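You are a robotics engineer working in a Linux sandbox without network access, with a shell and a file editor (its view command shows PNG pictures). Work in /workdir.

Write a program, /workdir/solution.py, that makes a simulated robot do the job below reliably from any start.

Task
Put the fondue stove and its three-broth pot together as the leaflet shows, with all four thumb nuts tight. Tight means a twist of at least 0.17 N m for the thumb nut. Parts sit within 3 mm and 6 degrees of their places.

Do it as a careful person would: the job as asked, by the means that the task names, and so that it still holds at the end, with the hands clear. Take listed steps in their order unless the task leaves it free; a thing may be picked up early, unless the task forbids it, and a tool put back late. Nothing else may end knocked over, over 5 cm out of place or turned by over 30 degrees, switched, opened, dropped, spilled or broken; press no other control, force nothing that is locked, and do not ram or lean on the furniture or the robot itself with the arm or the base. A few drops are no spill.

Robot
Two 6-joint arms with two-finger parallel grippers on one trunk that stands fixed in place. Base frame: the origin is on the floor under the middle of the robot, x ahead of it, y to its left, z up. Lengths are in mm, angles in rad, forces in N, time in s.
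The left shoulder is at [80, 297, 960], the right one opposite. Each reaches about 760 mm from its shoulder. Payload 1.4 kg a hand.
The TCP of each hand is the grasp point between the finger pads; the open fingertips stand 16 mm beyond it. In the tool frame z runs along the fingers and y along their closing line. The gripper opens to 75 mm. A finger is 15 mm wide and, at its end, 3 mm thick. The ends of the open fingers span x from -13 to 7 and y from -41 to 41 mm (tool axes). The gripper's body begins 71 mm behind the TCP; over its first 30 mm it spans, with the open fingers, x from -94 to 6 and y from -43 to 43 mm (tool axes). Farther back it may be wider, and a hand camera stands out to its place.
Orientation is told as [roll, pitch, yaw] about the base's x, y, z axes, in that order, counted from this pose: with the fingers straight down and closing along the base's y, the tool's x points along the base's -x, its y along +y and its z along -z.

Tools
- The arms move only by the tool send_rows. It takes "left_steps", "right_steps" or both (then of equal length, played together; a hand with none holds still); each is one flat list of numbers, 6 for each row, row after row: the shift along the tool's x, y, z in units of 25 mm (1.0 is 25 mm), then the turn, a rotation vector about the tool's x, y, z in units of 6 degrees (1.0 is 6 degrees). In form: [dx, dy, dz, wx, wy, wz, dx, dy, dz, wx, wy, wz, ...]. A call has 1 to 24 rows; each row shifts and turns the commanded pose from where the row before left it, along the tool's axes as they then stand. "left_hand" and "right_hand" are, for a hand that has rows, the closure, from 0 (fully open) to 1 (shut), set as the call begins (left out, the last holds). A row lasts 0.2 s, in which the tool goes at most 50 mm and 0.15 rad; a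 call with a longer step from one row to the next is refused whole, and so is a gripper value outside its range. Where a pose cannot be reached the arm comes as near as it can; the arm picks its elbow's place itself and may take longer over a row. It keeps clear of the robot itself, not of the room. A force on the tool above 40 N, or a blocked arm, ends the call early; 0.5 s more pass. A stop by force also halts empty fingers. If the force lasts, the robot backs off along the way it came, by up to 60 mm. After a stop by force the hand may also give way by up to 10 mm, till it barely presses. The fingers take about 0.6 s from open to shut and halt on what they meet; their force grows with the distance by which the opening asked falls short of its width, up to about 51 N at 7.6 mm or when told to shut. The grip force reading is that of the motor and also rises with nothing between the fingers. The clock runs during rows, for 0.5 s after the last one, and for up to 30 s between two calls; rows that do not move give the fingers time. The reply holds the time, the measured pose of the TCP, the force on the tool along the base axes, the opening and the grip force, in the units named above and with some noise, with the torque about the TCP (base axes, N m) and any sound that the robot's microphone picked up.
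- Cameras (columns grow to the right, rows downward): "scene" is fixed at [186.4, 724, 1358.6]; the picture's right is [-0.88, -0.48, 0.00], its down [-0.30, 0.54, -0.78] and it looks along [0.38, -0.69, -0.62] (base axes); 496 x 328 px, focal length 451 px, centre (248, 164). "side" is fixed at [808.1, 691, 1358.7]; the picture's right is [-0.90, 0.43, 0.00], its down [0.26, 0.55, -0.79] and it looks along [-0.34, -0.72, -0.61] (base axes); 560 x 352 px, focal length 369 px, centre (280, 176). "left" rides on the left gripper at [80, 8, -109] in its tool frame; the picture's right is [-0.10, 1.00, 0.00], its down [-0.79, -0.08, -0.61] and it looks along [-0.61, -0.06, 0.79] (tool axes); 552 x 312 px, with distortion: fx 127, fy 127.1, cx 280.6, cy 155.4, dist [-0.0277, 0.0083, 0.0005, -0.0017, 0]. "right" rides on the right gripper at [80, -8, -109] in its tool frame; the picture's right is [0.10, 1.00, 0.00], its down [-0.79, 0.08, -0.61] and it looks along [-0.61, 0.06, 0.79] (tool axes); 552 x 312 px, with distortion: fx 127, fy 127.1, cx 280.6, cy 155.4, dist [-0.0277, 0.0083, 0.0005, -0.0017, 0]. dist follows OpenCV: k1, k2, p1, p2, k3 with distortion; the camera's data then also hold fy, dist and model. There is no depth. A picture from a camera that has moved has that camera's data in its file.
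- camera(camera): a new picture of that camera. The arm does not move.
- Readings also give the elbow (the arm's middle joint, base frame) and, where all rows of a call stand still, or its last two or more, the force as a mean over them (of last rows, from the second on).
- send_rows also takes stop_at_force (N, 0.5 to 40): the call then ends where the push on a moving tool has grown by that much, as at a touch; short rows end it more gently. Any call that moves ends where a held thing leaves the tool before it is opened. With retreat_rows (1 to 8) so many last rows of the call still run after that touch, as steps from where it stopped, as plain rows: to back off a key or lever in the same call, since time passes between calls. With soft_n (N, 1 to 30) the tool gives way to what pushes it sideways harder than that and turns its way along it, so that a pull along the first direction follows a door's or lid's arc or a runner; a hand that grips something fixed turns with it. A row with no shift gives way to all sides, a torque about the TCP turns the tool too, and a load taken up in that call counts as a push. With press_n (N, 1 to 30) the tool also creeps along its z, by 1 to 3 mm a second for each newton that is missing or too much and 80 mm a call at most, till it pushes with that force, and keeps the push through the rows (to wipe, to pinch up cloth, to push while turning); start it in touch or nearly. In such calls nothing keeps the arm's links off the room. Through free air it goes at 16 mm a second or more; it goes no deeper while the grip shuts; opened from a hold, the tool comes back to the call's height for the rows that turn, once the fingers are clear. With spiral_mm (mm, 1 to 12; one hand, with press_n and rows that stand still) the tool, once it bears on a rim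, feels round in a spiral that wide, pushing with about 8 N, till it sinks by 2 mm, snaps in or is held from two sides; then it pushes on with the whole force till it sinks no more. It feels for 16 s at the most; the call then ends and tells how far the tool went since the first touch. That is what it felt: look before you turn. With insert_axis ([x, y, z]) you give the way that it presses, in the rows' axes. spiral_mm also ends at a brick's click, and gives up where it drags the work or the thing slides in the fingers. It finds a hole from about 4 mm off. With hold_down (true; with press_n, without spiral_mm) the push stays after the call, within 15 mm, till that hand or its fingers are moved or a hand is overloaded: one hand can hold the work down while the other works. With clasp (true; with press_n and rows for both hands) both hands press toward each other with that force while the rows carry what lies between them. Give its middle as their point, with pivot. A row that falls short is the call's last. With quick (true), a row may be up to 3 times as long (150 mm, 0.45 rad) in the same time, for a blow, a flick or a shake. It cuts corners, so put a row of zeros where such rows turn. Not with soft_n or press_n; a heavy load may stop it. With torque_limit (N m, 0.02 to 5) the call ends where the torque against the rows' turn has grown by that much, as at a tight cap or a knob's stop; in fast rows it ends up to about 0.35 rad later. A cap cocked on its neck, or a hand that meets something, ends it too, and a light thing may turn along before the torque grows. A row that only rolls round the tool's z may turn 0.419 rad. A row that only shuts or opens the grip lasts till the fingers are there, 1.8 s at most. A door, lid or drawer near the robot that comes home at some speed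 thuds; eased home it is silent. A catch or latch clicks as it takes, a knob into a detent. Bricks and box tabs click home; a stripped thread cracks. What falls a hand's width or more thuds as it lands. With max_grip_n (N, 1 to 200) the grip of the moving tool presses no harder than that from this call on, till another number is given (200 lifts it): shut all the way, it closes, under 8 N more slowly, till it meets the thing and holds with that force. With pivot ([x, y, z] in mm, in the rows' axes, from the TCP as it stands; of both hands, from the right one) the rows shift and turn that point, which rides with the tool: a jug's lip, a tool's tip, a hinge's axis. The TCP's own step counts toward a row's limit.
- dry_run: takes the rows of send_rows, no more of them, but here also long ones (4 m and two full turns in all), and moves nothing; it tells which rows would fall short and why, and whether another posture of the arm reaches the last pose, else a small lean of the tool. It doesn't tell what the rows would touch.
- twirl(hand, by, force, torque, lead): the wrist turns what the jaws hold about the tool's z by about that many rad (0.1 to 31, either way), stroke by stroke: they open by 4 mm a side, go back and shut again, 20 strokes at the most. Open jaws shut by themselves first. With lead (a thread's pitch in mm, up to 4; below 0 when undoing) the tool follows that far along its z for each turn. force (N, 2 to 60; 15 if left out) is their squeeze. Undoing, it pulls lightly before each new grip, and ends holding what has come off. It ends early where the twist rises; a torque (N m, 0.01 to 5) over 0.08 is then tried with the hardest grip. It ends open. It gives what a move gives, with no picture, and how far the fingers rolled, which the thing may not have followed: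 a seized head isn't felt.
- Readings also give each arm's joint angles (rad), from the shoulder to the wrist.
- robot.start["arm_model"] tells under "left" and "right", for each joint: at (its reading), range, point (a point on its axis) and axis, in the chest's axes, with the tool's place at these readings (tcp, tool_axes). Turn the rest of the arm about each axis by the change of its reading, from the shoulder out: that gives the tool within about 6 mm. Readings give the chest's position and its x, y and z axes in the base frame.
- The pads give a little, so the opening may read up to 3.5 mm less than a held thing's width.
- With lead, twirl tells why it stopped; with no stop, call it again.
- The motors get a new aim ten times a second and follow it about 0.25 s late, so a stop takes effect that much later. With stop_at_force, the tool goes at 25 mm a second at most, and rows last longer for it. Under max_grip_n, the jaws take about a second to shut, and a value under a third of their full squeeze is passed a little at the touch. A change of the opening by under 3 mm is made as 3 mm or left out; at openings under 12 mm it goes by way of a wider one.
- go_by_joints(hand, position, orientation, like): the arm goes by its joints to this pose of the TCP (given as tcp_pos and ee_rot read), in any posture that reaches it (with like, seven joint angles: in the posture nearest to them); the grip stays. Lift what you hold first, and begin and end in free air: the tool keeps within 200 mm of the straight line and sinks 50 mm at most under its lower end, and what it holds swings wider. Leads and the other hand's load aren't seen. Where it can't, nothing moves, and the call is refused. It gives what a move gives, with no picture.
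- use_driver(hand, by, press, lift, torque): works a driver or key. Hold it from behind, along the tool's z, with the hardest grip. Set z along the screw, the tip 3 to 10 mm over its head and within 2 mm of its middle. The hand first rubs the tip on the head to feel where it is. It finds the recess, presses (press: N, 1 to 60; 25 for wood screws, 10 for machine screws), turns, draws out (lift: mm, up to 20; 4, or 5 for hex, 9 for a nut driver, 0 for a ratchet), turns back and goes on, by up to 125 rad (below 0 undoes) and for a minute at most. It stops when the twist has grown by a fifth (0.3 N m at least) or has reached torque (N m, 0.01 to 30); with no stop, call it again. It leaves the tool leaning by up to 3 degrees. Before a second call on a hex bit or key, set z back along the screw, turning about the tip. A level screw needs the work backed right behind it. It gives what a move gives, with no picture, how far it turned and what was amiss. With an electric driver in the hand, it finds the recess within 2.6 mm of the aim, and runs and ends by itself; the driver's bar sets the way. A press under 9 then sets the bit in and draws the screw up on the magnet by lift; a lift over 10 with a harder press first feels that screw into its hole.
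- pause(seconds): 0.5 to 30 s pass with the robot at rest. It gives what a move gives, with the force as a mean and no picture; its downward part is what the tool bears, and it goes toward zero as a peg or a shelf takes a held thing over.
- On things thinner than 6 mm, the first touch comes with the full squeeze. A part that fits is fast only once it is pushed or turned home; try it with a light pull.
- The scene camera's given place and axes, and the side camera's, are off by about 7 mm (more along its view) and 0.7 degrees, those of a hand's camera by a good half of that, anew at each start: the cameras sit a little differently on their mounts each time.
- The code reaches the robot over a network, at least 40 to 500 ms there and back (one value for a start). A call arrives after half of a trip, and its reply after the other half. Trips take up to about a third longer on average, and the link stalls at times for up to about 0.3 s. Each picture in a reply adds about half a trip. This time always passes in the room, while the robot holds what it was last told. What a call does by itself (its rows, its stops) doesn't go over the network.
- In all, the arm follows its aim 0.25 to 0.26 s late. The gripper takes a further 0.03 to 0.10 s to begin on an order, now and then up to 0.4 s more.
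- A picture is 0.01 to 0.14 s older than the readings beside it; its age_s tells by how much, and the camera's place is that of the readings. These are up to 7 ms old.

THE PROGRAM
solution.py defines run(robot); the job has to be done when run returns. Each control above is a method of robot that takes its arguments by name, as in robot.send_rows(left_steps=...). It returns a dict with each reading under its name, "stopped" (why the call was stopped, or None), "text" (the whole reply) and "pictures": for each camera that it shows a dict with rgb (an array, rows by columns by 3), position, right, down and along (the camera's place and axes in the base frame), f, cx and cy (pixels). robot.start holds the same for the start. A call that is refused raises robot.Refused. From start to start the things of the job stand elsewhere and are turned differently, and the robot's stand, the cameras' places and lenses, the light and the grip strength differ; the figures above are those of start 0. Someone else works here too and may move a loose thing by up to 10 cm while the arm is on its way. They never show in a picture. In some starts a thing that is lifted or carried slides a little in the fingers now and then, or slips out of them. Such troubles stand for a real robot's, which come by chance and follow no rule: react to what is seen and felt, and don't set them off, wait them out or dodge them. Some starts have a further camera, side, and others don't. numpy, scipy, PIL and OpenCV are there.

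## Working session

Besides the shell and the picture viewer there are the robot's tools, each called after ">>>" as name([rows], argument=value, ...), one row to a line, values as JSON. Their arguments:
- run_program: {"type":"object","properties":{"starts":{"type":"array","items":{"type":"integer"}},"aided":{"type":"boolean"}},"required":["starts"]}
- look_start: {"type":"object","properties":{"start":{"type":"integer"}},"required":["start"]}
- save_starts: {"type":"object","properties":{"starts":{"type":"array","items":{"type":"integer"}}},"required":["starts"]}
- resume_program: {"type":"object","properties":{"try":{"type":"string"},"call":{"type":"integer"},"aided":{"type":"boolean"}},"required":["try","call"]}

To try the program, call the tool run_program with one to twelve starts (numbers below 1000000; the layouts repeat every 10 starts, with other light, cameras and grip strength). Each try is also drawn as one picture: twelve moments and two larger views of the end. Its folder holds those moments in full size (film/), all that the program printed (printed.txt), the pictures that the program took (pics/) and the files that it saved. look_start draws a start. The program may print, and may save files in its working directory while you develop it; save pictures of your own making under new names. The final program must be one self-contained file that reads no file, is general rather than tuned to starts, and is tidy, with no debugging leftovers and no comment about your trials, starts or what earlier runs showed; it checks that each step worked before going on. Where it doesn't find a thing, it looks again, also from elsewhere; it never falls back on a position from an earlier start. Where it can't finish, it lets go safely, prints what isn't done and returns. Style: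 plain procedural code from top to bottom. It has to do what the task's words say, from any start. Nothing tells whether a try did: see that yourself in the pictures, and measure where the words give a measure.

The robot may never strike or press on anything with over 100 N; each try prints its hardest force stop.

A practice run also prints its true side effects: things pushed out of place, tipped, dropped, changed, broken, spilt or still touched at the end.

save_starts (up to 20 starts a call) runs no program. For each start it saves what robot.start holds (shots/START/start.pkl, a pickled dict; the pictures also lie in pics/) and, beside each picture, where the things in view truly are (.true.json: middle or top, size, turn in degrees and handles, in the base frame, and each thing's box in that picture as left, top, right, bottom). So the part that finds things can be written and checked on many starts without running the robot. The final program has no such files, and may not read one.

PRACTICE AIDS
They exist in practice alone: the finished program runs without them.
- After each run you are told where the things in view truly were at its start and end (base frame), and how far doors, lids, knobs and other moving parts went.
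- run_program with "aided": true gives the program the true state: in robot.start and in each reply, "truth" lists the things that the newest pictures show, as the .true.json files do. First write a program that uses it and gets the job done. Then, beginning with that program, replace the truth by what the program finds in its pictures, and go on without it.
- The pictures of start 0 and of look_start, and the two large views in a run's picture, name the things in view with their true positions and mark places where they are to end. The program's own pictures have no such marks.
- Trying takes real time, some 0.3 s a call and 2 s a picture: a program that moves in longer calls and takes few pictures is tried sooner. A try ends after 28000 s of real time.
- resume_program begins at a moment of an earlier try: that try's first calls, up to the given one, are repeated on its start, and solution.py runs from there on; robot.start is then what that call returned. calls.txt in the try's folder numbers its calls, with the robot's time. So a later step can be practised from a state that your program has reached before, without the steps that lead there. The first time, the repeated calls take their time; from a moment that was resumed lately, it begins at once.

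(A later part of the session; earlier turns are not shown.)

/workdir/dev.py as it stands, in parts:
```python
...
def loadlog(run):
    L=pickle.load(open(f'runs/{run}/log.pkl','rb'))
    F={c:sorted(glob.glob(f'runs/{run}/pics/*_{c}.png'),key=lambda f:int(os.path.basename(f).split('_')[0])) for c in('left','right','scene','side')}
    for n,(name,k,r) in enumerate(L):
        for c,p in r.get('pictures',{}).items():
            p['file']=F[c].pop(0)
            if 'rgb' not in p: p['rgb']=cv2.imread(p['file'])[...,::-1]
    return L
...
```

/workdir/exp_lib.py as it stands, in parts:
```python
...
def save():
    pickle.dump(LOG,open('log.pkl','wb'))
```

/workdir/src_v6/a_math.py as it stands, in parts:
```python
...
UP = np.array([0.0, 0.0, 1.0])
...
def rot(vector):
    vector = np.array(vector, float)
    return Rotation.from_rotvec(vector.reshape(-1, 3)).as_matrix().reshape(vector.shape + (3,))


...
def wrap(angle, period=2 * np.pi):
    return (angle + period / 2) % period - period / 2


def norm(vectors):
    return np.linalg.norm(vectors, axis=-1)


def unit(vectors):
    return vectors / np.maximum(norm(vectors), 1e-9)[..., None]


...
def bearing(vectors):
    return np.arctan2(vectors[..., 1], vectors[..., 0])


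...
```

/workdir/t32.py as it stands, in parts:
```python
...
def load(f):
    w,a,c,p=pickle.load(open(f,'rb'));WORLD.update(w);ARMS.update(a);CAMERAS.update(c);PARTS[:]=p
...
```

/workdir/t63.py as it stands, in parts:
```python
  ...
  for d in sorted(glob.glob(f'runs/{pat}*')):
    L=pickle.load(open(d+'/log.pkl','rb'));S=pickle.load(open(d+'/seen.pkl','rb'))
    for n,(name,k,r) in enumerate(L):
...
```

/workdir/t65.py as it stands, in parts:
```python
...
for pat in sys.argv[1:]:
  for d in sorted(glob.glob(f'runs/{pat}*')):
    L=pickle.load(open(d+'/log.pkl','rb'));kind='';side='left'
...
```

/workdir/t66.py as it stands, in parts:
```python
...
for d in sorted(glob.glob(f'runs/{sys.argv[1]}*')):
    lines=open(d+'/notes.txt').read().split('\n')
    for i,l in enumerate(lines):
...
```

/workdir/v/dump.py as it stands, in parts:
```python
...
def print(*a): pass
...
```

```bash
cd /workdir; export OMP_NUM_THREADS=1 OPENBLAS_NUM_THREADS=1; cat > t67.py <<'E'
# t67.py runs: true and believed offsets of the stack from the stove's axis (base axes at the end)
exec(open('dev.py').read())
K=['dish','cup','tin','cover','snuffer','ring','pot','guard'];A=[]
for pat in sys.argv[1:]:
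  for d in sorted(glob.glob(f'runs/{pat}*')):
    L=pickle.load(open(d+'/log.pkl','rb'));S=pickle.load(open(d+'/seen.pkl','rb'));last={}
    for n,(name,k,r) in enumerate(L):
        T=r.get('truth') or []
        for nm in {t['name'] for t in T}: last[nm]=[t for t in T if t['name']==nm]
    legs=np.array([t['centre'] for nm in last if 'leg' in nm for t in last[nm]],float)
    if len(legs)<4 or abs(legs[:,2]-798).max()>2: continue
    c=legs.mean(0)[:2];nuts=np.array([t['centre'] for nm in last if 'nut' in nm for t in last[nm] if abs(t['centre'][2]-854)<2],float)
    yaw=np.mean([wrap(4*(bearing(np.r_[l[:2]-c,0])-np.pi/4))/4 for l in (nuts if len(nuts)>2 else legs)]);R=rot(UP*yaw)[:2,:2]
    if len(nuts)>2: c=np.mean([n[:2]-R@(np.sign(n[:2]-c)*67) for n in nuts],0)
    notes=[l.split() for l in open(d+'/notes.txt')];out=[]
    for kind in K:
        t=next((last[nm][0] for nm in last if kind in nm.split()),None);ns=[int(w[0]) for w in notes if len(w)>2 and w[1]=='left' and w[2]==kind]
        if t is None or not ns: continue
        true=np.array(t['centre'][:2])-c
        if norm(true)>8: continue
        def bel(n):
            T={k:P for k,P,*_ in S[max(j for j in S if j<=n)]['things']};return (T[kind]-T['base'])[:2,3]
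        b=bel(ns[-1]);e=bel(10**6);m=max(j for j in S if j<ns[0]);sight=unit((S[m]['tool']-S[m]['pose'])[:2,3])
        A.append((K.index(kind),*true,*b,*e,*sight));out.append(f"{kind[:3]} {true[0]:.1f},{true[1]:.1f} ({b[0]:.1f},{b[1]:.1f})")
    print(d[-2:],' '.join(out))
A=np.array(A);np.save('v/stack.npy',A)
for k,kind in enumerate(K):
    a=A[A[:,0]==k];s=a[:,7:9];p=np.c_[-s[:,1],s[:,0]];t,b,e=a[:,1:3],a[:,3:5],a[:,5:7]
    f=lambda v:f"{(v*s).sum(1).mean():5.1f}±{(v*s).sum(1).std():.1f} {(v*p).sum(1).mean():5.1f}±{(v*p).sum(1).std():.1f}"
    print(f"{kind:8}",len(a),'true',f(t),'| belief-true',f(b-t),'| end-true',f(e-t),'| >3:',(norm(t)>3).sum(),'>2.5:',(norm(t)>2.5).sum())
E
python t67.py 021 022
```

```text
50 dis -0.5,-1.1 (0.5,-2.4) cup -1.5,-1.1 (0.7,0.1) tin -1.5,-0.1 (0.1,-0.3) cov -1.5,-0.1 (-0.7,-0.9) snu -3.5,-2.1 (-2.0,0.1) rin 0.5,-0.1 (0.6,-1.0)
51 dis 0.5,-0.5 (-0.2,-0.9) cup 0.5,-0.5 (1.0,-1.3) tin 1.5,-0.5 (1.1,-0.6) cov 1.5,-0.5 (2.5,-0.6) snu 1.5,-0.5 (2.0,-0.9) rin 0.5,-0.5 (0.8,-0.7) pot 0.5,-0.5 (1.2,0.1) gua 0.5,-0.5 (-0.8,-2.0)
52 dis 0.4,-0.1 (0.0,-0.6) cup 1.4,-1.1 (1.6,-0.9) tin 1.4,-1.1 (3.0,-1.4) cov 1.4,-0.1 (2.6,-1.4) snu 1.4,-0.1 (2.2,-1.1) rin 0.4,-0.1 (0.6,-0.7) pot 0.4,0.9 (1.6,-0.4) gua 1.4,2.9 (1.8,1.2)
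53 dis -0.6,-0.1 (0.4,0.3) cup -0.6,-0.1 (2.1,-0.1) tin 0.4,-0.1 (-1.2,-0.9) cov 0.4,0.9 (-1.2,-0.2) snu 1.4,0.9 (1.5,0.7) rin -0.6,-1.1 (-0.0,-0.5) pot -1.6,-2.1 (0.7,0.8) gua -1.6,-1.1 (-2.5,0.3)
54 dis -1.1,-0.4 (-0.1,-0.4) cup -0.1,-0.4 (0.1,0.7) tin 0.9,-0.4 (0.6,-0.1) cov 0.9,-0.4 (-1.2,-0.1) snu 1.9,-1.4 (0.4,-0.2) rin -0.1,0.6 (0.3,-0.2) pot -1.1,-0.4 (1.2,0.2) gua -2.1,0.6 (-1.5,-0.1)
55 dis -0.5,-0.1 (0.8,-0.2) cup -0.5,-0.1 (2.3,0.2) tin 0.5,-0.1 (3.1,0.0) cov 0.5,-0.1 (1.3,0.1) snu 1.5,-0.1 (1.7,0.2) rin 0.5,-0.1 (0.3,-0.1) pot 1.5,-0.1 (1.5,0.8) gua 2.5,-0.1 (1.1,-1.1)
56 dis 0.4,-0.1 (-0.2,0.7) cup 0.4,0.9 (0.8,1.1) tin -0.6,0.9 (0.8,0.9) cov 0.4,-0.1 (-0.2,0.6) snu -0.6,-0.1 (-0.3,0.9) rin -0.6,-0.1 (1.0,0.4) pot 0.4,-0.1 (0.5,0.6) gua 0.4,-0.1 (0.7,-0.2)
57 dis -1.0,0.4 (-3.2,-0.3) cup -0.0,0.4 (-0.1,0.3) tin 1.0,0.4 (0.5,-0.7) cov 1.0,0.4 (-1.0,-0.4) snu 1.0,-0.6 (0.3,-0.6) rin 1.0,0.4 (1.3,-0.4) pot 2.0,0.4 (2.3,-0.2) gua 3.0,1.4 (2.1,-0.6)
58 dis 0.5,-0.5 (-0.2,-4.0) cup -0.5,-0.5 (2.0,-0.2) tin -0.5,-1.5 (2.1,-0.1) cov -1.5,-1.5 (-0.3,-1.2) snu -0.5,-0.5 (-0.5,-0.5) rin 0.5,-0.5 (0.5,-0.4) pot 1.5,-0.5 (1.7,-0.2) gua 2.5,-0.5 (1.2,-1.5)
59 dis 1.5,0.0 (0.9,0.1) cup 0.5,-1.0 (1.5,0.3) tin 0.5,-1.0 (1.4,0.7) cov 0.5,-2.0 (0.5,0.3) snu 0.5,-1.0 (1.9,0.6) rin 0.5,0.0 (0.1,0.3)
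62 dis 0.5,-0.5 (0.2,-0.7) cup 1.5,-0.5 (1.1,-0.8) tin 1.5,-0.5 (1.8,-1.4) cov 1.5,-0.5 (2.5,-2.3) snu 1.5,-0.5 (2.3,-1.6) rin 0.5,-0.5 (0.7,-0.6) pot 1.5,-0.5 (1.1,-0.5) gua 2.5,0.5 (1.5,-1.5)
67 dis 0.5,0.5 (1.0,-0.2) cup 1.5,0.5 (1.3,0.7) tin 2.5,0.5 (1.5,-0.3) cov 2.5,1.5 (1.2,-0.3) snu 3.5,1.5 (2.4,0.9) rin 0.5,0.5 (1.0,0.2) pot 0.5,-0.5 (0.9,1.3) gua 0.5,-0.5 (-3.0,-0.8)
70 dis -0.1,-0.4 (1.4,-1.5) cup -0.1,0.6 (1.1,0.4) tin -0.1,1.6 (0.6,-0.4) cov -0.1,2.6 (-0.3,-1.1) snu -1.1,2.6 (-1.0,1.7) rin -0.1,0.6 (1.3,-0.2) pot 0.9,0.6 (1.5,-0.5) gua 1.9,0.6 (1.5,-0.9)
71 dis -0.5,-0.4 (1.2,-1.3) cup -1.5,-0.4 (-0.2,1.3) tin -2.5,-0.4 (0.9,0.9) cov -2.5,-0.4 (-1.3,-0.4) snu -3.5,-0.4 (0.7,-0.2) rin 0.5,-0.4 (0.5,0.2)
72 dis -0.1,0.4 (0.4,-0.8) cup 0.9,-0.6 (0.6,-1.0) tin 0.9,-0.6 (2.3,-1.3) cov 1.9,-0.6 (3.2,-1.0) snu 2.9,-1.6 (2.5,-1.5) rin -0.1,0.4 (0.0,0.3) pot 1.9,0.4 (2.0,0.0) gua 1.9,1.4 (1.6,0.7)
74 dis 1.0,0.0 (1.1,0.7) cup 2.0,0.0 (1.6,1.1) tin 3.0,1.0 (1.5,0.2) cov 3.0,1.0 (-0.7,0.3) snu 3.0,1.0 (1.2,1.0) rin 1.0,0.0 (0.8,-0.4) pot 2.0,0.0 (1.9,-0.5) gua 3.0,0.0 (2.3,-0.5)
75 dis -0.5,-0.5 (0.7,-0.1) cup -0.5,-1.5 (1.8,0.3) tin 0.5,-0.5 (0.5,-0.5) cov 0.5,-0.5 (-0.8,-1.4) snu 1.5,-0.5 (1.0,-0.2) rin -0.5,-0.5 (1.2,-0.2) pot 0.5,-0.5 (1.4,-0.5) gua 1.5,-0.5 (-0.7,-1.7)
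76 dis 0.5,-0.5 (0.9,-0.4) cup 0.5,0.5 (1.5,0.3) tin -0.5,0.5 (0.3,0.5) cov -0.5,1.5 (-0.2,-0.6) snu -1.5,2.5 (-1.2,2.1) rin -0.5,-0.5 (0.6,-0.3) pot 0.5,0.5 (-0.1,-0.3) gua 0.5,0.5 (-0.2,-0.2)
77 dis -0.5,-0.5 (-1.8,-1.3) cup -0.5,0.5 (1.1,0.1) tin 0.5,0.5 (1.8,-1.0) cov -0.5,0.5 (0.9,-0.7) snu -0.5,0.5 (0.6,1.2) rin 0.5,-0.5 (1.0,-0.1) pot 0.5,-0.5 (1.5,-0.1) gua 0.5,0.5 (2.4,0.0)
78 dis -0.5,-0.5 (-0.6,-0.5) cup 0.5,-0.5 (-0.7,1.0) tin 1.5,-0.5 (-0.2,0.2) cov 2.5,-0.5 (-0.4,-0.9) snu 3.5,-0.5 (1.2,-0.6) rin 0.5,0.5 (0.4,0.2) pot 1.5,0.5 (1.0,0.4) gua 2.5,0.5 (-1.9,-2.2)
79 dis 0.4,-0.6 (1.0,-0.4) cup -0.6,-0.6 (1.3,1.1) tin -1.6,-0.6 (1.4,0.5) cov -1.6,-0.6 (1.1,0.8) snu -1.6,0.4 (-0.3,1.3) rin 1.4,-0.6 (0.5,0.4) pot 2.4,0.4 (1.8,0.2) gua 3.4,0.4 (1.1,-0.8)
80 dis -0.1,0.6 (0.2,-1.1) cup -1.1,1.6 (0.5,0.5) tin -0.1,1.6 (1.3,0.1) cov -1.1,1.6 (0.9,0.0) snu -1.1,1.6 (-0.6,1.7) rin -0.1,0.6 (0.8,0.2) pot 1.9,0.6 (2.1,-0.1) gua 1.9,1.6 (0.8,-0.3)
83 dis 0.8,0.5 (0.3,0.0) cup 0.8,1.5 (-0.6,-1.3) tin 0.8,2.5 (-10.6,-3.6) cov 0.8,2.5 (1.5,-1.0) snu 0.8,3.5 (0.0,3.1) rin 0.8,-0.5 (1.0,-0.6)
dish     23 true   0.1±0.6   0.0±0.5 | belief-true   0.4±0.9  -0.5±0.8 | end-true   0.1±0.4  -0.0±0.4 | >3: 0 >2.5: 0
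cup      23 true   0.2±0.9  -0.0±0.8 | belief-true   0.9±1.2  -0.2±0.9 | end-true   0.6±0.9  -0.2±0.8 | >3: 0 >2.5: 0
tin      23 true   0.5±1.2   0.3±0.9 | belief-true   0.2±3.1  -0.4±0.8 | end-true  -0.0±1.5  -0.3±0.9 | >3: 1 >2.5: 4
cover    23 true   0.5±1.5   0.2±1.0 | belief-true  -0.1±1.8  -0.5±1.3 | end-true   0.0±1.1  -0.4±0.9 | >3: 1 >2.5: 6
snuffer  23 true   0.8±1.8   0.2±1.4 | belief-true   0.3±1.3   0.2±0.7 | end-true   0.2±0.7   0.1±0.6 | >3: 7 >2.5: 9
ring     23 true   0.3±0.4   0.0±0.6 | belief-true   0.3±0.6  -0.0±0.6 | end-true   0.2±0.4   0.0±0.4 | >3: 0 >2.5: 0
pot      19 true   0.9±0.8  -0.5±0.8 | belief-true   0.1±0.8   0.0±1.1 | end-true   0.3±0.6  -0.2±0.9 | >3: 0 >2.5: 1
guard    19 true   1.5±1.5  -0.2±0.6 | belief-true  -1.3±1.4  -0.7±0.8 | end-true  -1.3±1.4  -0.7±0.8 | >3: 4 >2.5: 8
```

```bash
cd /workdir; export OMP_NUM_THREADS=1 OPENBLAS_NUM_THREADS=1; python - <<'E'
import pickle
L=pickle.load(open('runs/022_start78/log.pkl','rb'))
for n,(a,k,r) in enumerate(L):
    if n>150 and r.get('truth'): print(n,a,[t for t in r['truth'] if 'tin' in t['name'] or 'base' in t['name']]);break
E
grep -nE "above|sunk|probe|felt|spiral|lower|centred|left |fit " runs/022_start78/notes.txt | sed -n 1,45p | cut -c1-150
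```

```text
151 camera [{'name': 'blue fuel tin', 'centre': [557.0, -45.0, 813.0], 'size': [50.0, 50.0, 38.0], 'yaw': 120.0, 'tilt': 2, 'foot_top_z': [793.0, 833.0]}]
12:39 park leg [525.5 182.9] left cost 12.0 tilt 50 
20:62 hook dish [750.5 295.7] left cost 11.6 tilt 60 
27:75 fit dish [569.3 -45.9] left cost 11.3 tilt 50 
39:90   above dish 0.83/75 [0.1 0.6 10.1 0.2 -0.2 -0.2]
40:101   sunk dish 0.83/75 [2.4 -1.3 -5.5 -0.1 -0.3 0.3]
42:102  probe dish 0.78/72 [2. -0.9 -5.5 -0. -0.4 0.4]
43:104   centred dish 0.78/72 [1.5 -1.4 -5.8 -0.1 -0.5 0.5]
45:108  left dish 0.60/164 [-0.4 -0.4 0.7 -0.4 0. 0.6] base 0.70/216 [567.7 -45. -0.3]
46:108 fit cup [567.7 -45.3] right cost 4.2 tilt 40 
55:123   above cup 0.88/63 [-0.1 0.2 8.8 -0.2 -0.3 0.1]
56:133   sunk cup 0.88/63 [-0.6 0.5 -6.4 -0.1 0.5 0.3]
57:134  probe cup 0.66/57 [-0. 0.6 -5.7 -0.1 0.6 0.3]
58:134   centred cup 0.66/57 [-0.1 0.5 -5.7 -0.1 0.6 0.3]
59:138  left cup 0.81/58 [-0.6 1.1 0.3 0.6 0.4 0.3] base 0.79/260 [568. -47.2 -0.2]
60:138 fit tin [567.7 -46.7] right cost 2.9 tilt 40 
68:151   above tin 0.84/81 [-0.7 0.2 10.2 0.1 0.1 0.2]
69:163   sunk tin 0.84/81 [1.5 0.9 -9. -0.6 0.7 0.1]
70:164  probe tin 0.81/55 [1.5 0.4 -8.9 -0.5 0.8 0.1]
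72:166   lower tin 0.75/45 [1.1 0.3 -22.6 0.1 -0.3 0.1] [1.6, 1.4, 0.4]
73:168   centred tin 0.75/45 [1.4 -0. -23.4 0.1 -0.2 0.1]
74:172  left tin 0.92/57 [0.1 0. 0.7 0.8 -0.1 0.1] base 0.78/244 [567.4 -46.5 -0.2]
75:172 fit cover [567.6 -46.5] right cost 2.7 tilt 40 
84:186   above cover 0.91/68 [-0. -0.8 9.1 -0. -0.3 0.]
85:197   sunk cover 0.91/68 [0.1 0. -9.8 -0.6 0.8 0.2]
87:198  probe cover 0.95/64 [0.4 -0.5 -9.8 -0.5 0.8 0.1]
88:199   lower cover 0.95/64 [0.1 0.3 -12.7 -0. -0.3 0.] [4.6, 1.6, -1.2]
89:199   centred cover 0.95/64 [0.1 0.3 -12.7 -0. -0.3 0.]
90:203  left cover 0.98/88 [-0.6 -1. -0.5 0.7 -0.5 0.2] base 0.72/232 [567.3 -46.1 -0.2]
91:203 park snuffer [425.5 62.9] left cost 5.3 tilt 20 
100:226 fit snuffer [566.4 -46.8] right cost 3.4 tilt 40 
111:242   above snuffer 0.46/52 [0.5 -0.2 9.7 0.3 -0.3 -0.3]
112:252   sunk snuffer 0.46/52 [1.4 0.9 -5.3 -0.4 0.4 -0.2]
113:253  probe snuffer 0.63/56 [2.8 0.4 -4.6 -0.2 0. -0.3]
114:255   centred snuffer 0.63/56 [1.7 1.1 -4.4 -0.3 0.2 -0.1]
115:259  left snuffer 0.82/68 [2.1 0.6 1.1 0. 0.2 -0.1] base 0.75/210 [566.8 -45.6 -0.2]
116:259 fit leg [634.1 21.1] left cost 1.5 tilt 60 
124:276   above leg 0.92/49 [0.4 -0.5 9. -0.2 -0.1 0.1]
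125:288   sunk leg 0.92/49 [-0.5 0.2 -8.5 0.2 0.9 0.2]
126:289  probe leg 0.92/50 [0.8 0.2 -7.7 0.3 0.8 0.1]
127:291   lower leg 0.95/51 [0.9 0.3 -49.9 -0.2 -0.6 -0.1] [-0.3, -0.5, 1.0]
129:293   lower leg 0.98/50 [0.4 0.2 -91.5 -0.2 -0.3 -0.] [-0.4, -0.6, 0.8]
130:297  left leg 0.94/94 [0.5 0.3 0.9 -0.2 -0.4 0.] base 0.80/93 [566.9 -45.4 -0.2]
131:297 fit leg [633.6 -112.7] right cost 1.8 tilt 60 
139:315   above leg 0.93/46 [-1.3 1.1 9.4 0.2 0.5 0.1]
140:327   sunk leg 0.93/46 [0.2 0.7 -9.3 -0.2 1.9 0.3]
```

```bash
cd /workdir; ls shots | head -3; ls shots/0 shots/0/pics; python - <<'E'
import json,glob
f=sorted(glob.glob('shots/0/pics/*scene*.true.json'))[0];d=json.load(open(f))
print(type(d), d.keys() if isinstance(d,dict) else len(d))
for t in (d if isinstance(d,list) else d.get('things',[])): print(str(t)[:330])
E
```

```text
0
1
10
shots/0:
pics
start.pkl

shots/0/pics:
000_left.json
000_left.png
000_left.true.json
000_right.json
000_right.png
000_right.true.json
000_scene.json
000_scene.png
000_scene.true.json
000_side.json
000_side.png
000_side.true.json
<class 'dict'> dict_keys(['time_s', 'things'])
{'name': 'steel drip dish', 'centre': [661.0, 322.0, 750.0], 'size': [94.0, 94.0, 20.0], 'yaw': 44.0, 'tilt': 0, 'foot_top_z': [740.0, 760.0], 'box': [97, 198, 152, 243]}
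{'name': 'black burner cup', 'centre': [381.0, -110.0, 754.0], 'size': [58.0, 58.0, 28.0], 'yaw': -90.0, 'tilt': 0, 'foot_top_z': [740.0, 768.0], 'box': [343, 124, 364, 149]}
{'name': 'blue fuel tin', 'centre': [309.0, -24.0, 759.0], 'size': [50.0, 50.0, 38.0], 'yaw': 147.0, 'tilt': 0, 'foot_top_z': [740.0, 778.0], 'box': [357, 152, 385, 181]}
{'name': 'brass flame cover', 'centre': [391.0, 14.0, 749.0], 'size': [58.0, 58.0, 19.0], 'yaw': -92.0, 'tilt': 0, 'foot_top_z': [740.0, 759.0], 'box': [311, 157, 340, 181]}
{'name': 'snuffer lid', 'centre': [375.0, 148.0, 751.0], 'size': [50.0, 50.0, 22.0], 'yaw': -119.0, 'tilt': 0, 'foot_top_z': [740.0, 762.0], 'box': [294, 204, 321, 224]}
{'name': 'wooden leg', 'centre': [473.0, 276.0, 780.0], 'size': [22.0, 22.0, 80.0], 'yaw': 106.0, 'tilt': 0, 'foot_top_z': [740.0, 820.0], 'box': [219, 207, 234, 248]}
{'name': 'wooden leg', 'centre': [423.0, 356.0, 780.0], 'size': [22.0, 22.0, 80.0], 'yaw': -14.0, 'tilt': 0, 'foot_top_z': [740.0, 820.0], 'box': [219, 252, 236, 295]}
{'name': 'wooden leg', 'centre': [390.0, -49.0, 780.0], 'size': [22.0, 22.0, 80.0], 'yaw': -88.0, 'tilt': 0, 'foot_top_z': [740.0, 820.0], 'box': [331, 122, 346, 159]}
{'name': 'wooden leg', 'centre': [362.0, 268.0, 780.0], 'size': [22.0, 22.0, 80.0], 'yaw': 123.0, 'tilt': 0, 'foot_top_z': [740.0, 820.0], 'box': [280, 227, 296, 270]}
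{'name': 'black support ring', 'centre': [637.0, 149.0, 745.0], 'size': [159.0, 159.0, 10.0], 'yaw': 84.0, 'tilt': 0, 'foot_top_z': [740.0, 750.0], 'box': [137, 139, 241, 209]}
{'name': 'red enamel pot', 'centre': [590.0, -267.0, 785.0], 'size': [200.0, 140.0, 90.0], 'yaw': -89.0, 'tilt': 0, 'foot_top_z': [740.0, 830.0], 'box': [287, 46, 322, 95]}
{'name': 'three-way divider', 'centre': [410.0, -416.0, 788.0], 'size': [114.0, 99.0, 96.0], 'yaw': -95.0, 'tilt': 0, 'foot_top_z': [740.0, 836.0], 'box': [358, 48, 403, 93]}
{'name': 'splash guard', 'centre': [407.0, -236.0, 751.0], 'size': [144.0, 144.0, 23.0], 'yaw': -97.0, 'tilt': 0, 'foot_top_z': [740.0, 763.0], 'box': [327, 94, 387, 127]}
{'name': 'thumb nut', 'centre': [424.0, 223.0, 746.0], 'size': [25.0, 25.0, 13.0], 'yaw': -33.0, 'tilt': 0, 'foot_top_z': [740.0, 753.0], 'box': [259, 224, 273, 239]}
{'name': 'thumb nut', 'centre': [450.0, 79.0, 746.0], 'size': [25.0, 25.0, 13.0], 'yaw': -178.0, 'tilt': 0, 'foot_top_z': [740.0, 753.0], 'box': [280, 173, 293, 186]}
{'name': 'thumb nut', 'centre': [490.0, 128.0, 746.0], 'size': [25.0, 25.0, 13.0], 'yaw': 77.0, 'tilt': 0, 'foot_top_z': [740.0, 753.0], 'box': [251, 181, 264, 194]}
```

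View /workdir/start0/pics/000_scene.png

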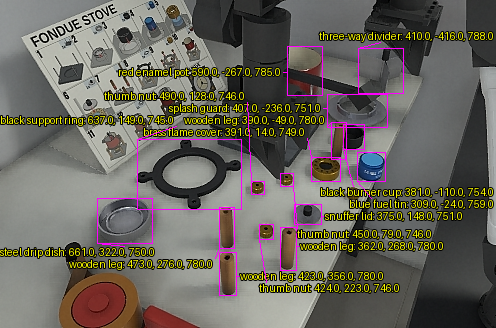

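```bash
cd /workdir; ls runs/022_start78 | grep -v state_ | head -20; cat runs/022_start78/printed.txt | tail -30 | cut -c1-400; cat src/c_see.py | sed -n 1,210p
```

```text
calls.txt
film
film.png
log.pkl
notes.txt
pics
printed.txt
seen.pkl
solution.py
The stove is put together.
DEV calls 1335 pics 255 real 5578 cpu 227
# ---------------------------------------------------------------- pictures


def make_view(picture):
    """A picture with its camera's data, and its colours as brightness and two hues."""
    rgb = np.asarray(picture["rgb"], np.float32)
    pose = frame(picture["position"], squared([picture["right"], picture["down"], picture["along"]]))
    soft = cv2.GaussianBlur(rgb, (0, 0), 2)
    plain = (soft.max(2) < 1.35 * soft.min(2)) & (soft.mean(2) > np.median(soft.mean(2))) & (soft.max(2) < 245)
    cast = np.median(soft[plain] / soft[plain].mean(1, keepdims=True), 0) if plain.sum() > 500 else np.ones(3)
    rgb = (rgb / cast).astype(np.float32)
    return {"pose": pose, "told": pose.copy(), "rgb": rgb, "tones": cv2.GaussianBlur(tones(rgb), (0, 0), 0.6),
            "focal": np.array([picture["f"], picture.get("fy", picture["f"])]),
            "centre": np.array([picture["cx"], picture["cy"]]) - 0.5,
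            "dist": np.array(picture.get("dist", np.zeros(5)), float),
            "size": np.array(rgb.shape[1::-1]), "blinds": []}


def tones(rgb):
    red, green, blue = np.moveaxis(np.asarray(rgb, np.float32), -1, 0)
    return np.stack([(red + green + blue) / 3, 1.2 * (red - green), 0.6 * (red + green) - 1.2 * blue], -1)


TONES = tones(COLOURS)


def distort(view, flat):
    k1, k2, p1, p2, k3 = view["dist"]
    x, y = flat[..., 0], flat[..., 1]
    r2 = np.minimum(x * x + y * y, 8.0)
    gain = 1 + r2 * (k1 + r2 * (k2 + r2 * k3))
    return np.stack([x * gain + 2 * p1 * x * y + p2 * (r2 + 2 * x * x),
                     y * gain + p1 * (r2 + 2 * y * y) + 2 * p2 * x * y], -1)


def project(view, points, pose=None):
    """The pixels of points; what lies behind the camera lands far outside the picture."""
    local = apply(inv(view["pose"] if pose is None else pose), points)
    pixels = distort(view, local[..., :2] / np.maximum(local[..., 2:], 1.0)) * view["focal"] + view["centre"]
    return np.where(local[..., 2:] > 5, pixels, -1e4)


def rays(view, pixels):
    seen = (np.asarray(pixels, float) - view["centre"]) / view["focal"]
    flat = seen.copy()
    for _ in range(12):
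        flat += 0.6 * (seen - distort(view, flat))
    return unit(np.concatenate([flat, np.ones_like(flat[..., :1])], -1)) @ view["pose"][:3, :3].T


def within(view, pixels, margin=2.0):
    return np.all((pixels >= margin) & (pixels <= view["size"] - 1 - margin), -1)


def sample(image, pixels):
    shape = pixels.shape[:-1]
    spots = [pixels[..., 1].ravel(), pixels[..., 0].ravel()]
    if image.ndim == 2:
        return ndimage.map_coordinates(image, spots, order=1, mode="nearest").reshape(shape)
    return np.stack([sample(image[..., k], pixels) for k in range(image.shape[2])], -1)


# ---------------------------------------------------------------- what a camera should see


def hit_lathe(solid, origin, directions):
    o = origin - solid["at"]
    r0, z0 = solid["profile"][:-1].T
    r1, z1 = solid["profile"][1:].T
    dx, dy, dz = directions.T[:, :, None]
    level = np.abs(z1 - z0) < 1e-6
    slope = (r1 - r0) / np.where(level, 1.0, z1 - z0)
    radius = r0 + slope * (o[2] - z0)
    a = dx * dx + dy * dy - (slope * dz) ** 2
    b = o[0] * dx + o[1] * dy - radius * slope * dz
    root = np.sqrt(b * b - a * (o[0] ** 2 + o[1] ** 2 - radius ** 2))
    best = np.full(a.shape, np.inf)
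    for t in ((-b - root) / a, (-b + root) / a):
        z = o[2] + t * dz
        best = np.where(~level & (t > 1) & (t < best) & ((z - z0) * (z - z1) <= 0), t, best)
    t = (z0 - o[2]) / dz
    r = np.hypot(o[0] + t * dx, o[1] + t * dy)
    best = np.where(level & (t > 1) & ((r - r0) * (r - r1) <= 0), t, best)
    return best.min(1), solid["looks"][best.argmin(1)]


def hit_block(solid, origin, directions):
    normals, offsets = solid["planes"][:, :3], solid["planes"][:, 3]
    closing = directions @ normals.T
    t = -(normals @ origin + offsets) / closing
    enter = np.where(closing < 0, t, -np.inf).max(1)
    leave = np.where(closing >= 0, t, np.inf).min(1)
    return np.where((enter < leave) & (enter > 1), enter, np.inf), np.full(len(t), solid["looks"][0])


def trace(things, origin, directions):
    """For each ray: how far it goes, the look of what it meets, and which thing that is (-1 for none)."""
    with np.errstate(all="ignore"):
        depth = np.where(directions[:, 2] < -1e-3, (TABLE - 0.3 - origin[2]) / directions[:, 2], np.inf)
        look = np.where(depth < 900, LOOK["table"], LOOK["unknown"])
        owner = np.full(len(directions), -1)
        for k, thing in enumerate(things):
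            o, d = apply(inv(thing["pose"]), origin), directions @ thing["pose"][:3, :3]
            for solid in thing["shape"]:
                towards = solid["middle"] - o
                near = np.flatnonzero(towards @ towards - np.maximum(d @ towards, 0) ** 2 < solid["reach"] ** 2)
                if len(near):
                    t, looks = (hit_lathe if "profile" in solid else hit_block)(solid, o, d[near])
                    first = t < depth[near]
                    near = near[first]
                    depth[near], look[near], owner[near] = t[first], looks[first], k
    return depth, look, owner


def outline(shape, eye, spacing):
    """Points, with their tangents, on all lines of a shape that may show as edges to an eye in its frame."""
    points, tangents = [], []

    def add_line(a, b):
        count = int(np.clip(round(norm(b - a) / spacing), 1, 40))
        points.append(a + np.outer((np.arange(count) + 0.5) / count, b - a))
        tangents.append(np.tile(unit(b - a), (count, 1)))

    for solid in shape:
        if "profile" not in solid:
            for a, b in solid["edges"]:
                add_line(a, b)
            continue
        o = eye - solid["at"]
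        for radius, z in solid["circles"]:
            count = int(np.clip(2 * np.pi * radius / spacing, 10, 100))
            angles = np.arange(count) * 2 * np.pi / count
            points.append(solid["at"] + radius * heading(angles) + UP * z)
            tangents.append(heading(angles + np.pi / 2))
        for (r0, z0), (r1, z1) in zip(solid["profile"][:-1], solid["profile"][1:]):
            if z1 - z0 > 1.5:
                cosine = (r0 + (r1 - r0) / (z1 - z0) * (o[2] - z0)) / max(np.hypot(o[0], o[1]), 1e-6)
                for side in (-1, 1) if abs(cosine) < 1 else ():
                    out = heading(np.arctan2(o[1], o[0]) + side * np.arccos(cosine))
                    add_line(solid["at"] + r0 * out + UP * z0, solid["at"] + r1 * out + UP * z1)
    return np.concatenate(points), np.concatenate(tangents)


def expected_edges(view, things, wanted, pixel_step=2.5):
    """The edges of the wanted things that the view should show, with the change of colour across each."""
    eye, axis = view["pose"][:3, 3], view["pose"][:3, 2]
    local, world, ahead, index = [], [], [], []
    for k in wanted:
        pose = things[k]["pose"]
        spacing = pixel_step * max((pose[:3, 3] - eye) @ axis, 70) / view["focal"][0]
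        points, tangents = outline(things[k]["shape"], apply(inv(pose), eye), spacing)
        local.append(points)
        world.append(apply(pose, points))
        ahead.append(tangents @ pose[:3, :3].T)
        index.append(np.full(len(points), k))
    local, world, ahead, index = map(np.concatenate, (local, world, ahead, index))
    pixels = project(view, world)
    keep = within(view, pixels, 4)
    local, world, ahead, index, pixels = (a[keep] for a in (local, world, ahead, index, pixels))
    along = unit(project(view, world + 0.01 * ahead) - pixels)
    across = unit(np.cross(world - eye, ahead))
    normals = np.stack([-along[:, 1], along[:, 0]], 1)
    scale = np.sum((project(view, world + 0.01 * across) - pixels) * normals, 1) / 0.01
    scale = np.where(np.abs(scale) < 1e-3, 1e-3, scale)
    offsets = np.array([-1.8, -0.01, 0.01, 1.8]) / scale[:, None]
    directions = unit((world - eye)[:, None] + offsets[..., None] * across[:, None])
    depth, look, owner = (a.reshape(-1, 4) for a in
                          trace(list(things) + view["blinds"], eye, directions.reshape(-1, 3)))
    behind = depth[:, 1:3] - norm(world - eye)[:, None]
    visible = (behind.min(1) > -3) & np.any((behind < 3) & (owner[:, 1:3] == index[:, None]), 1)
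    visible &= (look[:, 1] != look[:, 2]) & np.all(look != LOOK["blind"], 1)
    change = TONES[look[:, 2]] - TONES[look[:, 1]]
    vague = VAGUE[look[:, 1]] | VAGUE[look[:, 2]]
    visible &= vague | (norm(change) > 15)
    clear = (look[:, 0] == look[:, 1]) & (look[:, 2] == look[:, 3])
    edges = {"local": local, "world": world, "thing": index, "pixel": pixels, "normal": normals,
             "change": unit(change), "vague": vague, "looks": look[:, 1:3], "slope": across * scale[:, None],
             "outward": (owner[:, 1] == index) * 1.0 - (owner[:, 2] == index),
             "worth": np.where(clear, 1.0, 0.4) * np.where(vague, 0.5, 1.0)}
    return {key: value[visible] for key, value in edges.items()}


def contrast(change, expected, vague):
    """How strongly a change of colour speaks for an edge; it counts most where it goes the expected way."""
    return np.where(vague, 0.7 * norm(change), np.maximum(np.sum(change * expected, -1), 0.55 * norm(change)))


def edge_strength(view, edges, pixels, step=0.75):
    """How well the picture shows each expected edge at the given pixels (edges by trials by 2)."""
    normals = edges["normal"][:, None]
    low, high = sample(view["tones"], pixels - step * normals), sample(view["tones"], pixels + step * normals)
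    change = (high - low) / (25 + (high[..., :1] + low[..., :1]).mean(1, keepdims=True) / 2)
    return contrast(change, edges["change"][:, None], edges["vague"][:, None])


def match_edges(view, edges, reach):
    """Looks across each expected edge for the real one; gives how many pixels off it is and how much that counts."""
    shifts = np.arange(-reach - 0.5, reach + 0.75, 0.5)
    normals = edges["normal"][:, None]
    along = normals[..., ::-1] * [1, -1]
    line = edges["pixel"][:, None] + shifts[:, None] * normals
    strength = sum(edge_strength(view, edges, line + k * along) for k in (-0.8, 0.8)) / 2
    left, middle, right = strength[:, :-2], strength[:, 1:-1], strength[:, 2:]
    peaks = np.where((middle >= left) & (middle > right), np.clip(middle, 0, None), 0)
    best = np.argmax(np.sqrt(peaks) * np.exp(-0.5 * (shifts[1:-1] / reach) ** 2 * 2), 1)
    rows = np.arange(len(best))
    a, b, c = left[rows, best], middle[rows, best], right[rows, best]
    shift = shifts[1:-1][best] + 0.25 * (a - c) / np.minimum(a - 2 * b + c, -1e-6)
    return np.clip(shift, -reach, reach), np.clip((peaks[rows, best] - 0.025) / 0.15, 0, 1) * edges["worth"]
```

```bash
cd /workdir; export OMP_NUM_THREADS=1 OPENBLAS_NUM_THREADS=1; cat > t68.py <<'E'
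# t68.py runs: along/across sight: believed offset from the base's axis before and after centring, true offset (last held picture, after release)
exec(open('dev.py').read())
K=['dish','cup','tin','cover','snuffer','pot','guard'];ON=dict(dish=None,cup='dish',tin='cup',cover='tin',snuffer='cover',pot='ring',guard='pot');A=[]
def vec(l): return np.array(l[l.index('[')+1:l.index(']')].split(),float)
for pat in sys.argv[1:]:
  for d in sorted(glob.glob(f'runs/{pat}*')):
    L=pickle.load(open(d+'/log.pkl','rb'));S=pickle.load(open(d+'/seen.pkl','rb'));N=open(d+'/notes.txt').read().split('\n')
    def tr(kind,n): return next((np.array(t['centre'][:2]) for t in L[n][2].get('truth',[]) if kind in t['name'].split()),None)
    for i,l in enumerate(N):
        w=l.split()
        if len(w)>2 and w[1]=='centred' and w[2] in K:
            kind=w[2];n=int(w[0]);m=max(j for j in S if j<=n);T={k:P for k,P,*_ in S[m]['things']}
            low=0.7*(T[ON[kind]]-T['base'])[:2,3] if ON[kind] else 0;sight=unit((S[m]['tool']-S[m]['pose'])[:2,3]);R=np.array([sight,[-sight[1],sight[0]]])
            nx=min(j for j in S if j>n);t0,t1=tr(kind,m),tr(kind,nx)
            if t0 is None or t1 is None: continue
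            T1={k:P for k,P,*_ in S[nx]['things']}
            A.append((K.index(kind),*(R@(T[kind]-T['base'])[:2,3]),*(R@(vec(l)[:2]+low)),*(R@(t1-t0)),*(R@(T1[kind]-T1['base'])[:2,3]),n-m))
A=np.array(A)
for k,kind in enumerate(K):
    a=A[A[:,0]==k];f=lambda j:f"{a[:,j].mean():5.1f}±{a[:,j].std():.1f} {a[:,j+1].mean():5.1f}±{a[:,j+1].std():.1f}"
    b=a[:,5:7]-(a[:,3:5]-a[:,1:3])
    print(f"{kind:8}",len(a),'seen',f(1),'| centred',f(3),'| true move',f(5),'| left',f(7),'| true-believed move',b.mean(0).round(1),b.std(0).round(1),'creeps',a[:,9].mean().round(1))
E
python t68.py 021 022
```

```text
dish     23 seen   0.8±0.8  -0.1±0.6 | centred   1.0±0.9   0.0±0.6 | true move   0.3±0.6   0.1±0.5 | left   0.6±1.0  -0.5±0.9 | true-believed move [-0.  -0.1] [0.9 0.8] creeps 1.6
cup      23 seen   1.8±0.9  -0.4±0.6 | centred   2.1±1.0  -0.2±0.7 | true move   0.3±0.5  -0.1±0.4 | left   1.1±0.7  -0.2±0.6 | true-believed move [ 0.  -0.3] [0.6 0.8] creeps 1.7
tin      26 seen   1.3±1.2  -0.2±0.5 | centred   2.2±1.2  -0.1±0.4 | true move   0.6±1.3   0.1±0.7 | left   0.6±3.2  -0.3±0.8 | true-believed move [-0.3  0.1] [1.2 0.8] creeps 2.9
cover    23 seen   0.7±1.0  -0.3±0.7 | centred   1.3±1.2  -0.1±0.4 | true move   0.3±1.2   0.0±0.9 | left   0.4±1.5  -0.3±0.6 | true-believed move [-0.3 -0.3] [0.8 0.9] creeps 2.7
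snuffer  23 seen   1.3±2.5   0.7±1.7 | centred   2.1±2.0  -0.0±0.7 | true move  -0.9±2.3  -0.3±1.0 | left   1.1±1.1   0.4±1.0 | true-believed move [-1.7  0.4] [2.  1.2] creeps 2.0
pot      19 seen   0.9±0.7  -0.8±0.8 | centred   1.3±0.9  -0.4±0.8 | true move  -0.2±0.6  -0.0±0.5 | left   1.0±0.5  -0.5±0.9 | true-believed move [-0.6 -0.4] [0.9 0.9] creeps 1.7
guard    21 seen   0.2±2.8  -1.0±0.9 | centred   2.1±2.2  -0.4±0.6 | true move   0.4±2.3   0.4±1.6 | left   0.3±2.4  -0.6±1.8 | true-believed move [-1.5 -0.2] [2.6 1.5] creeps 2.1
```

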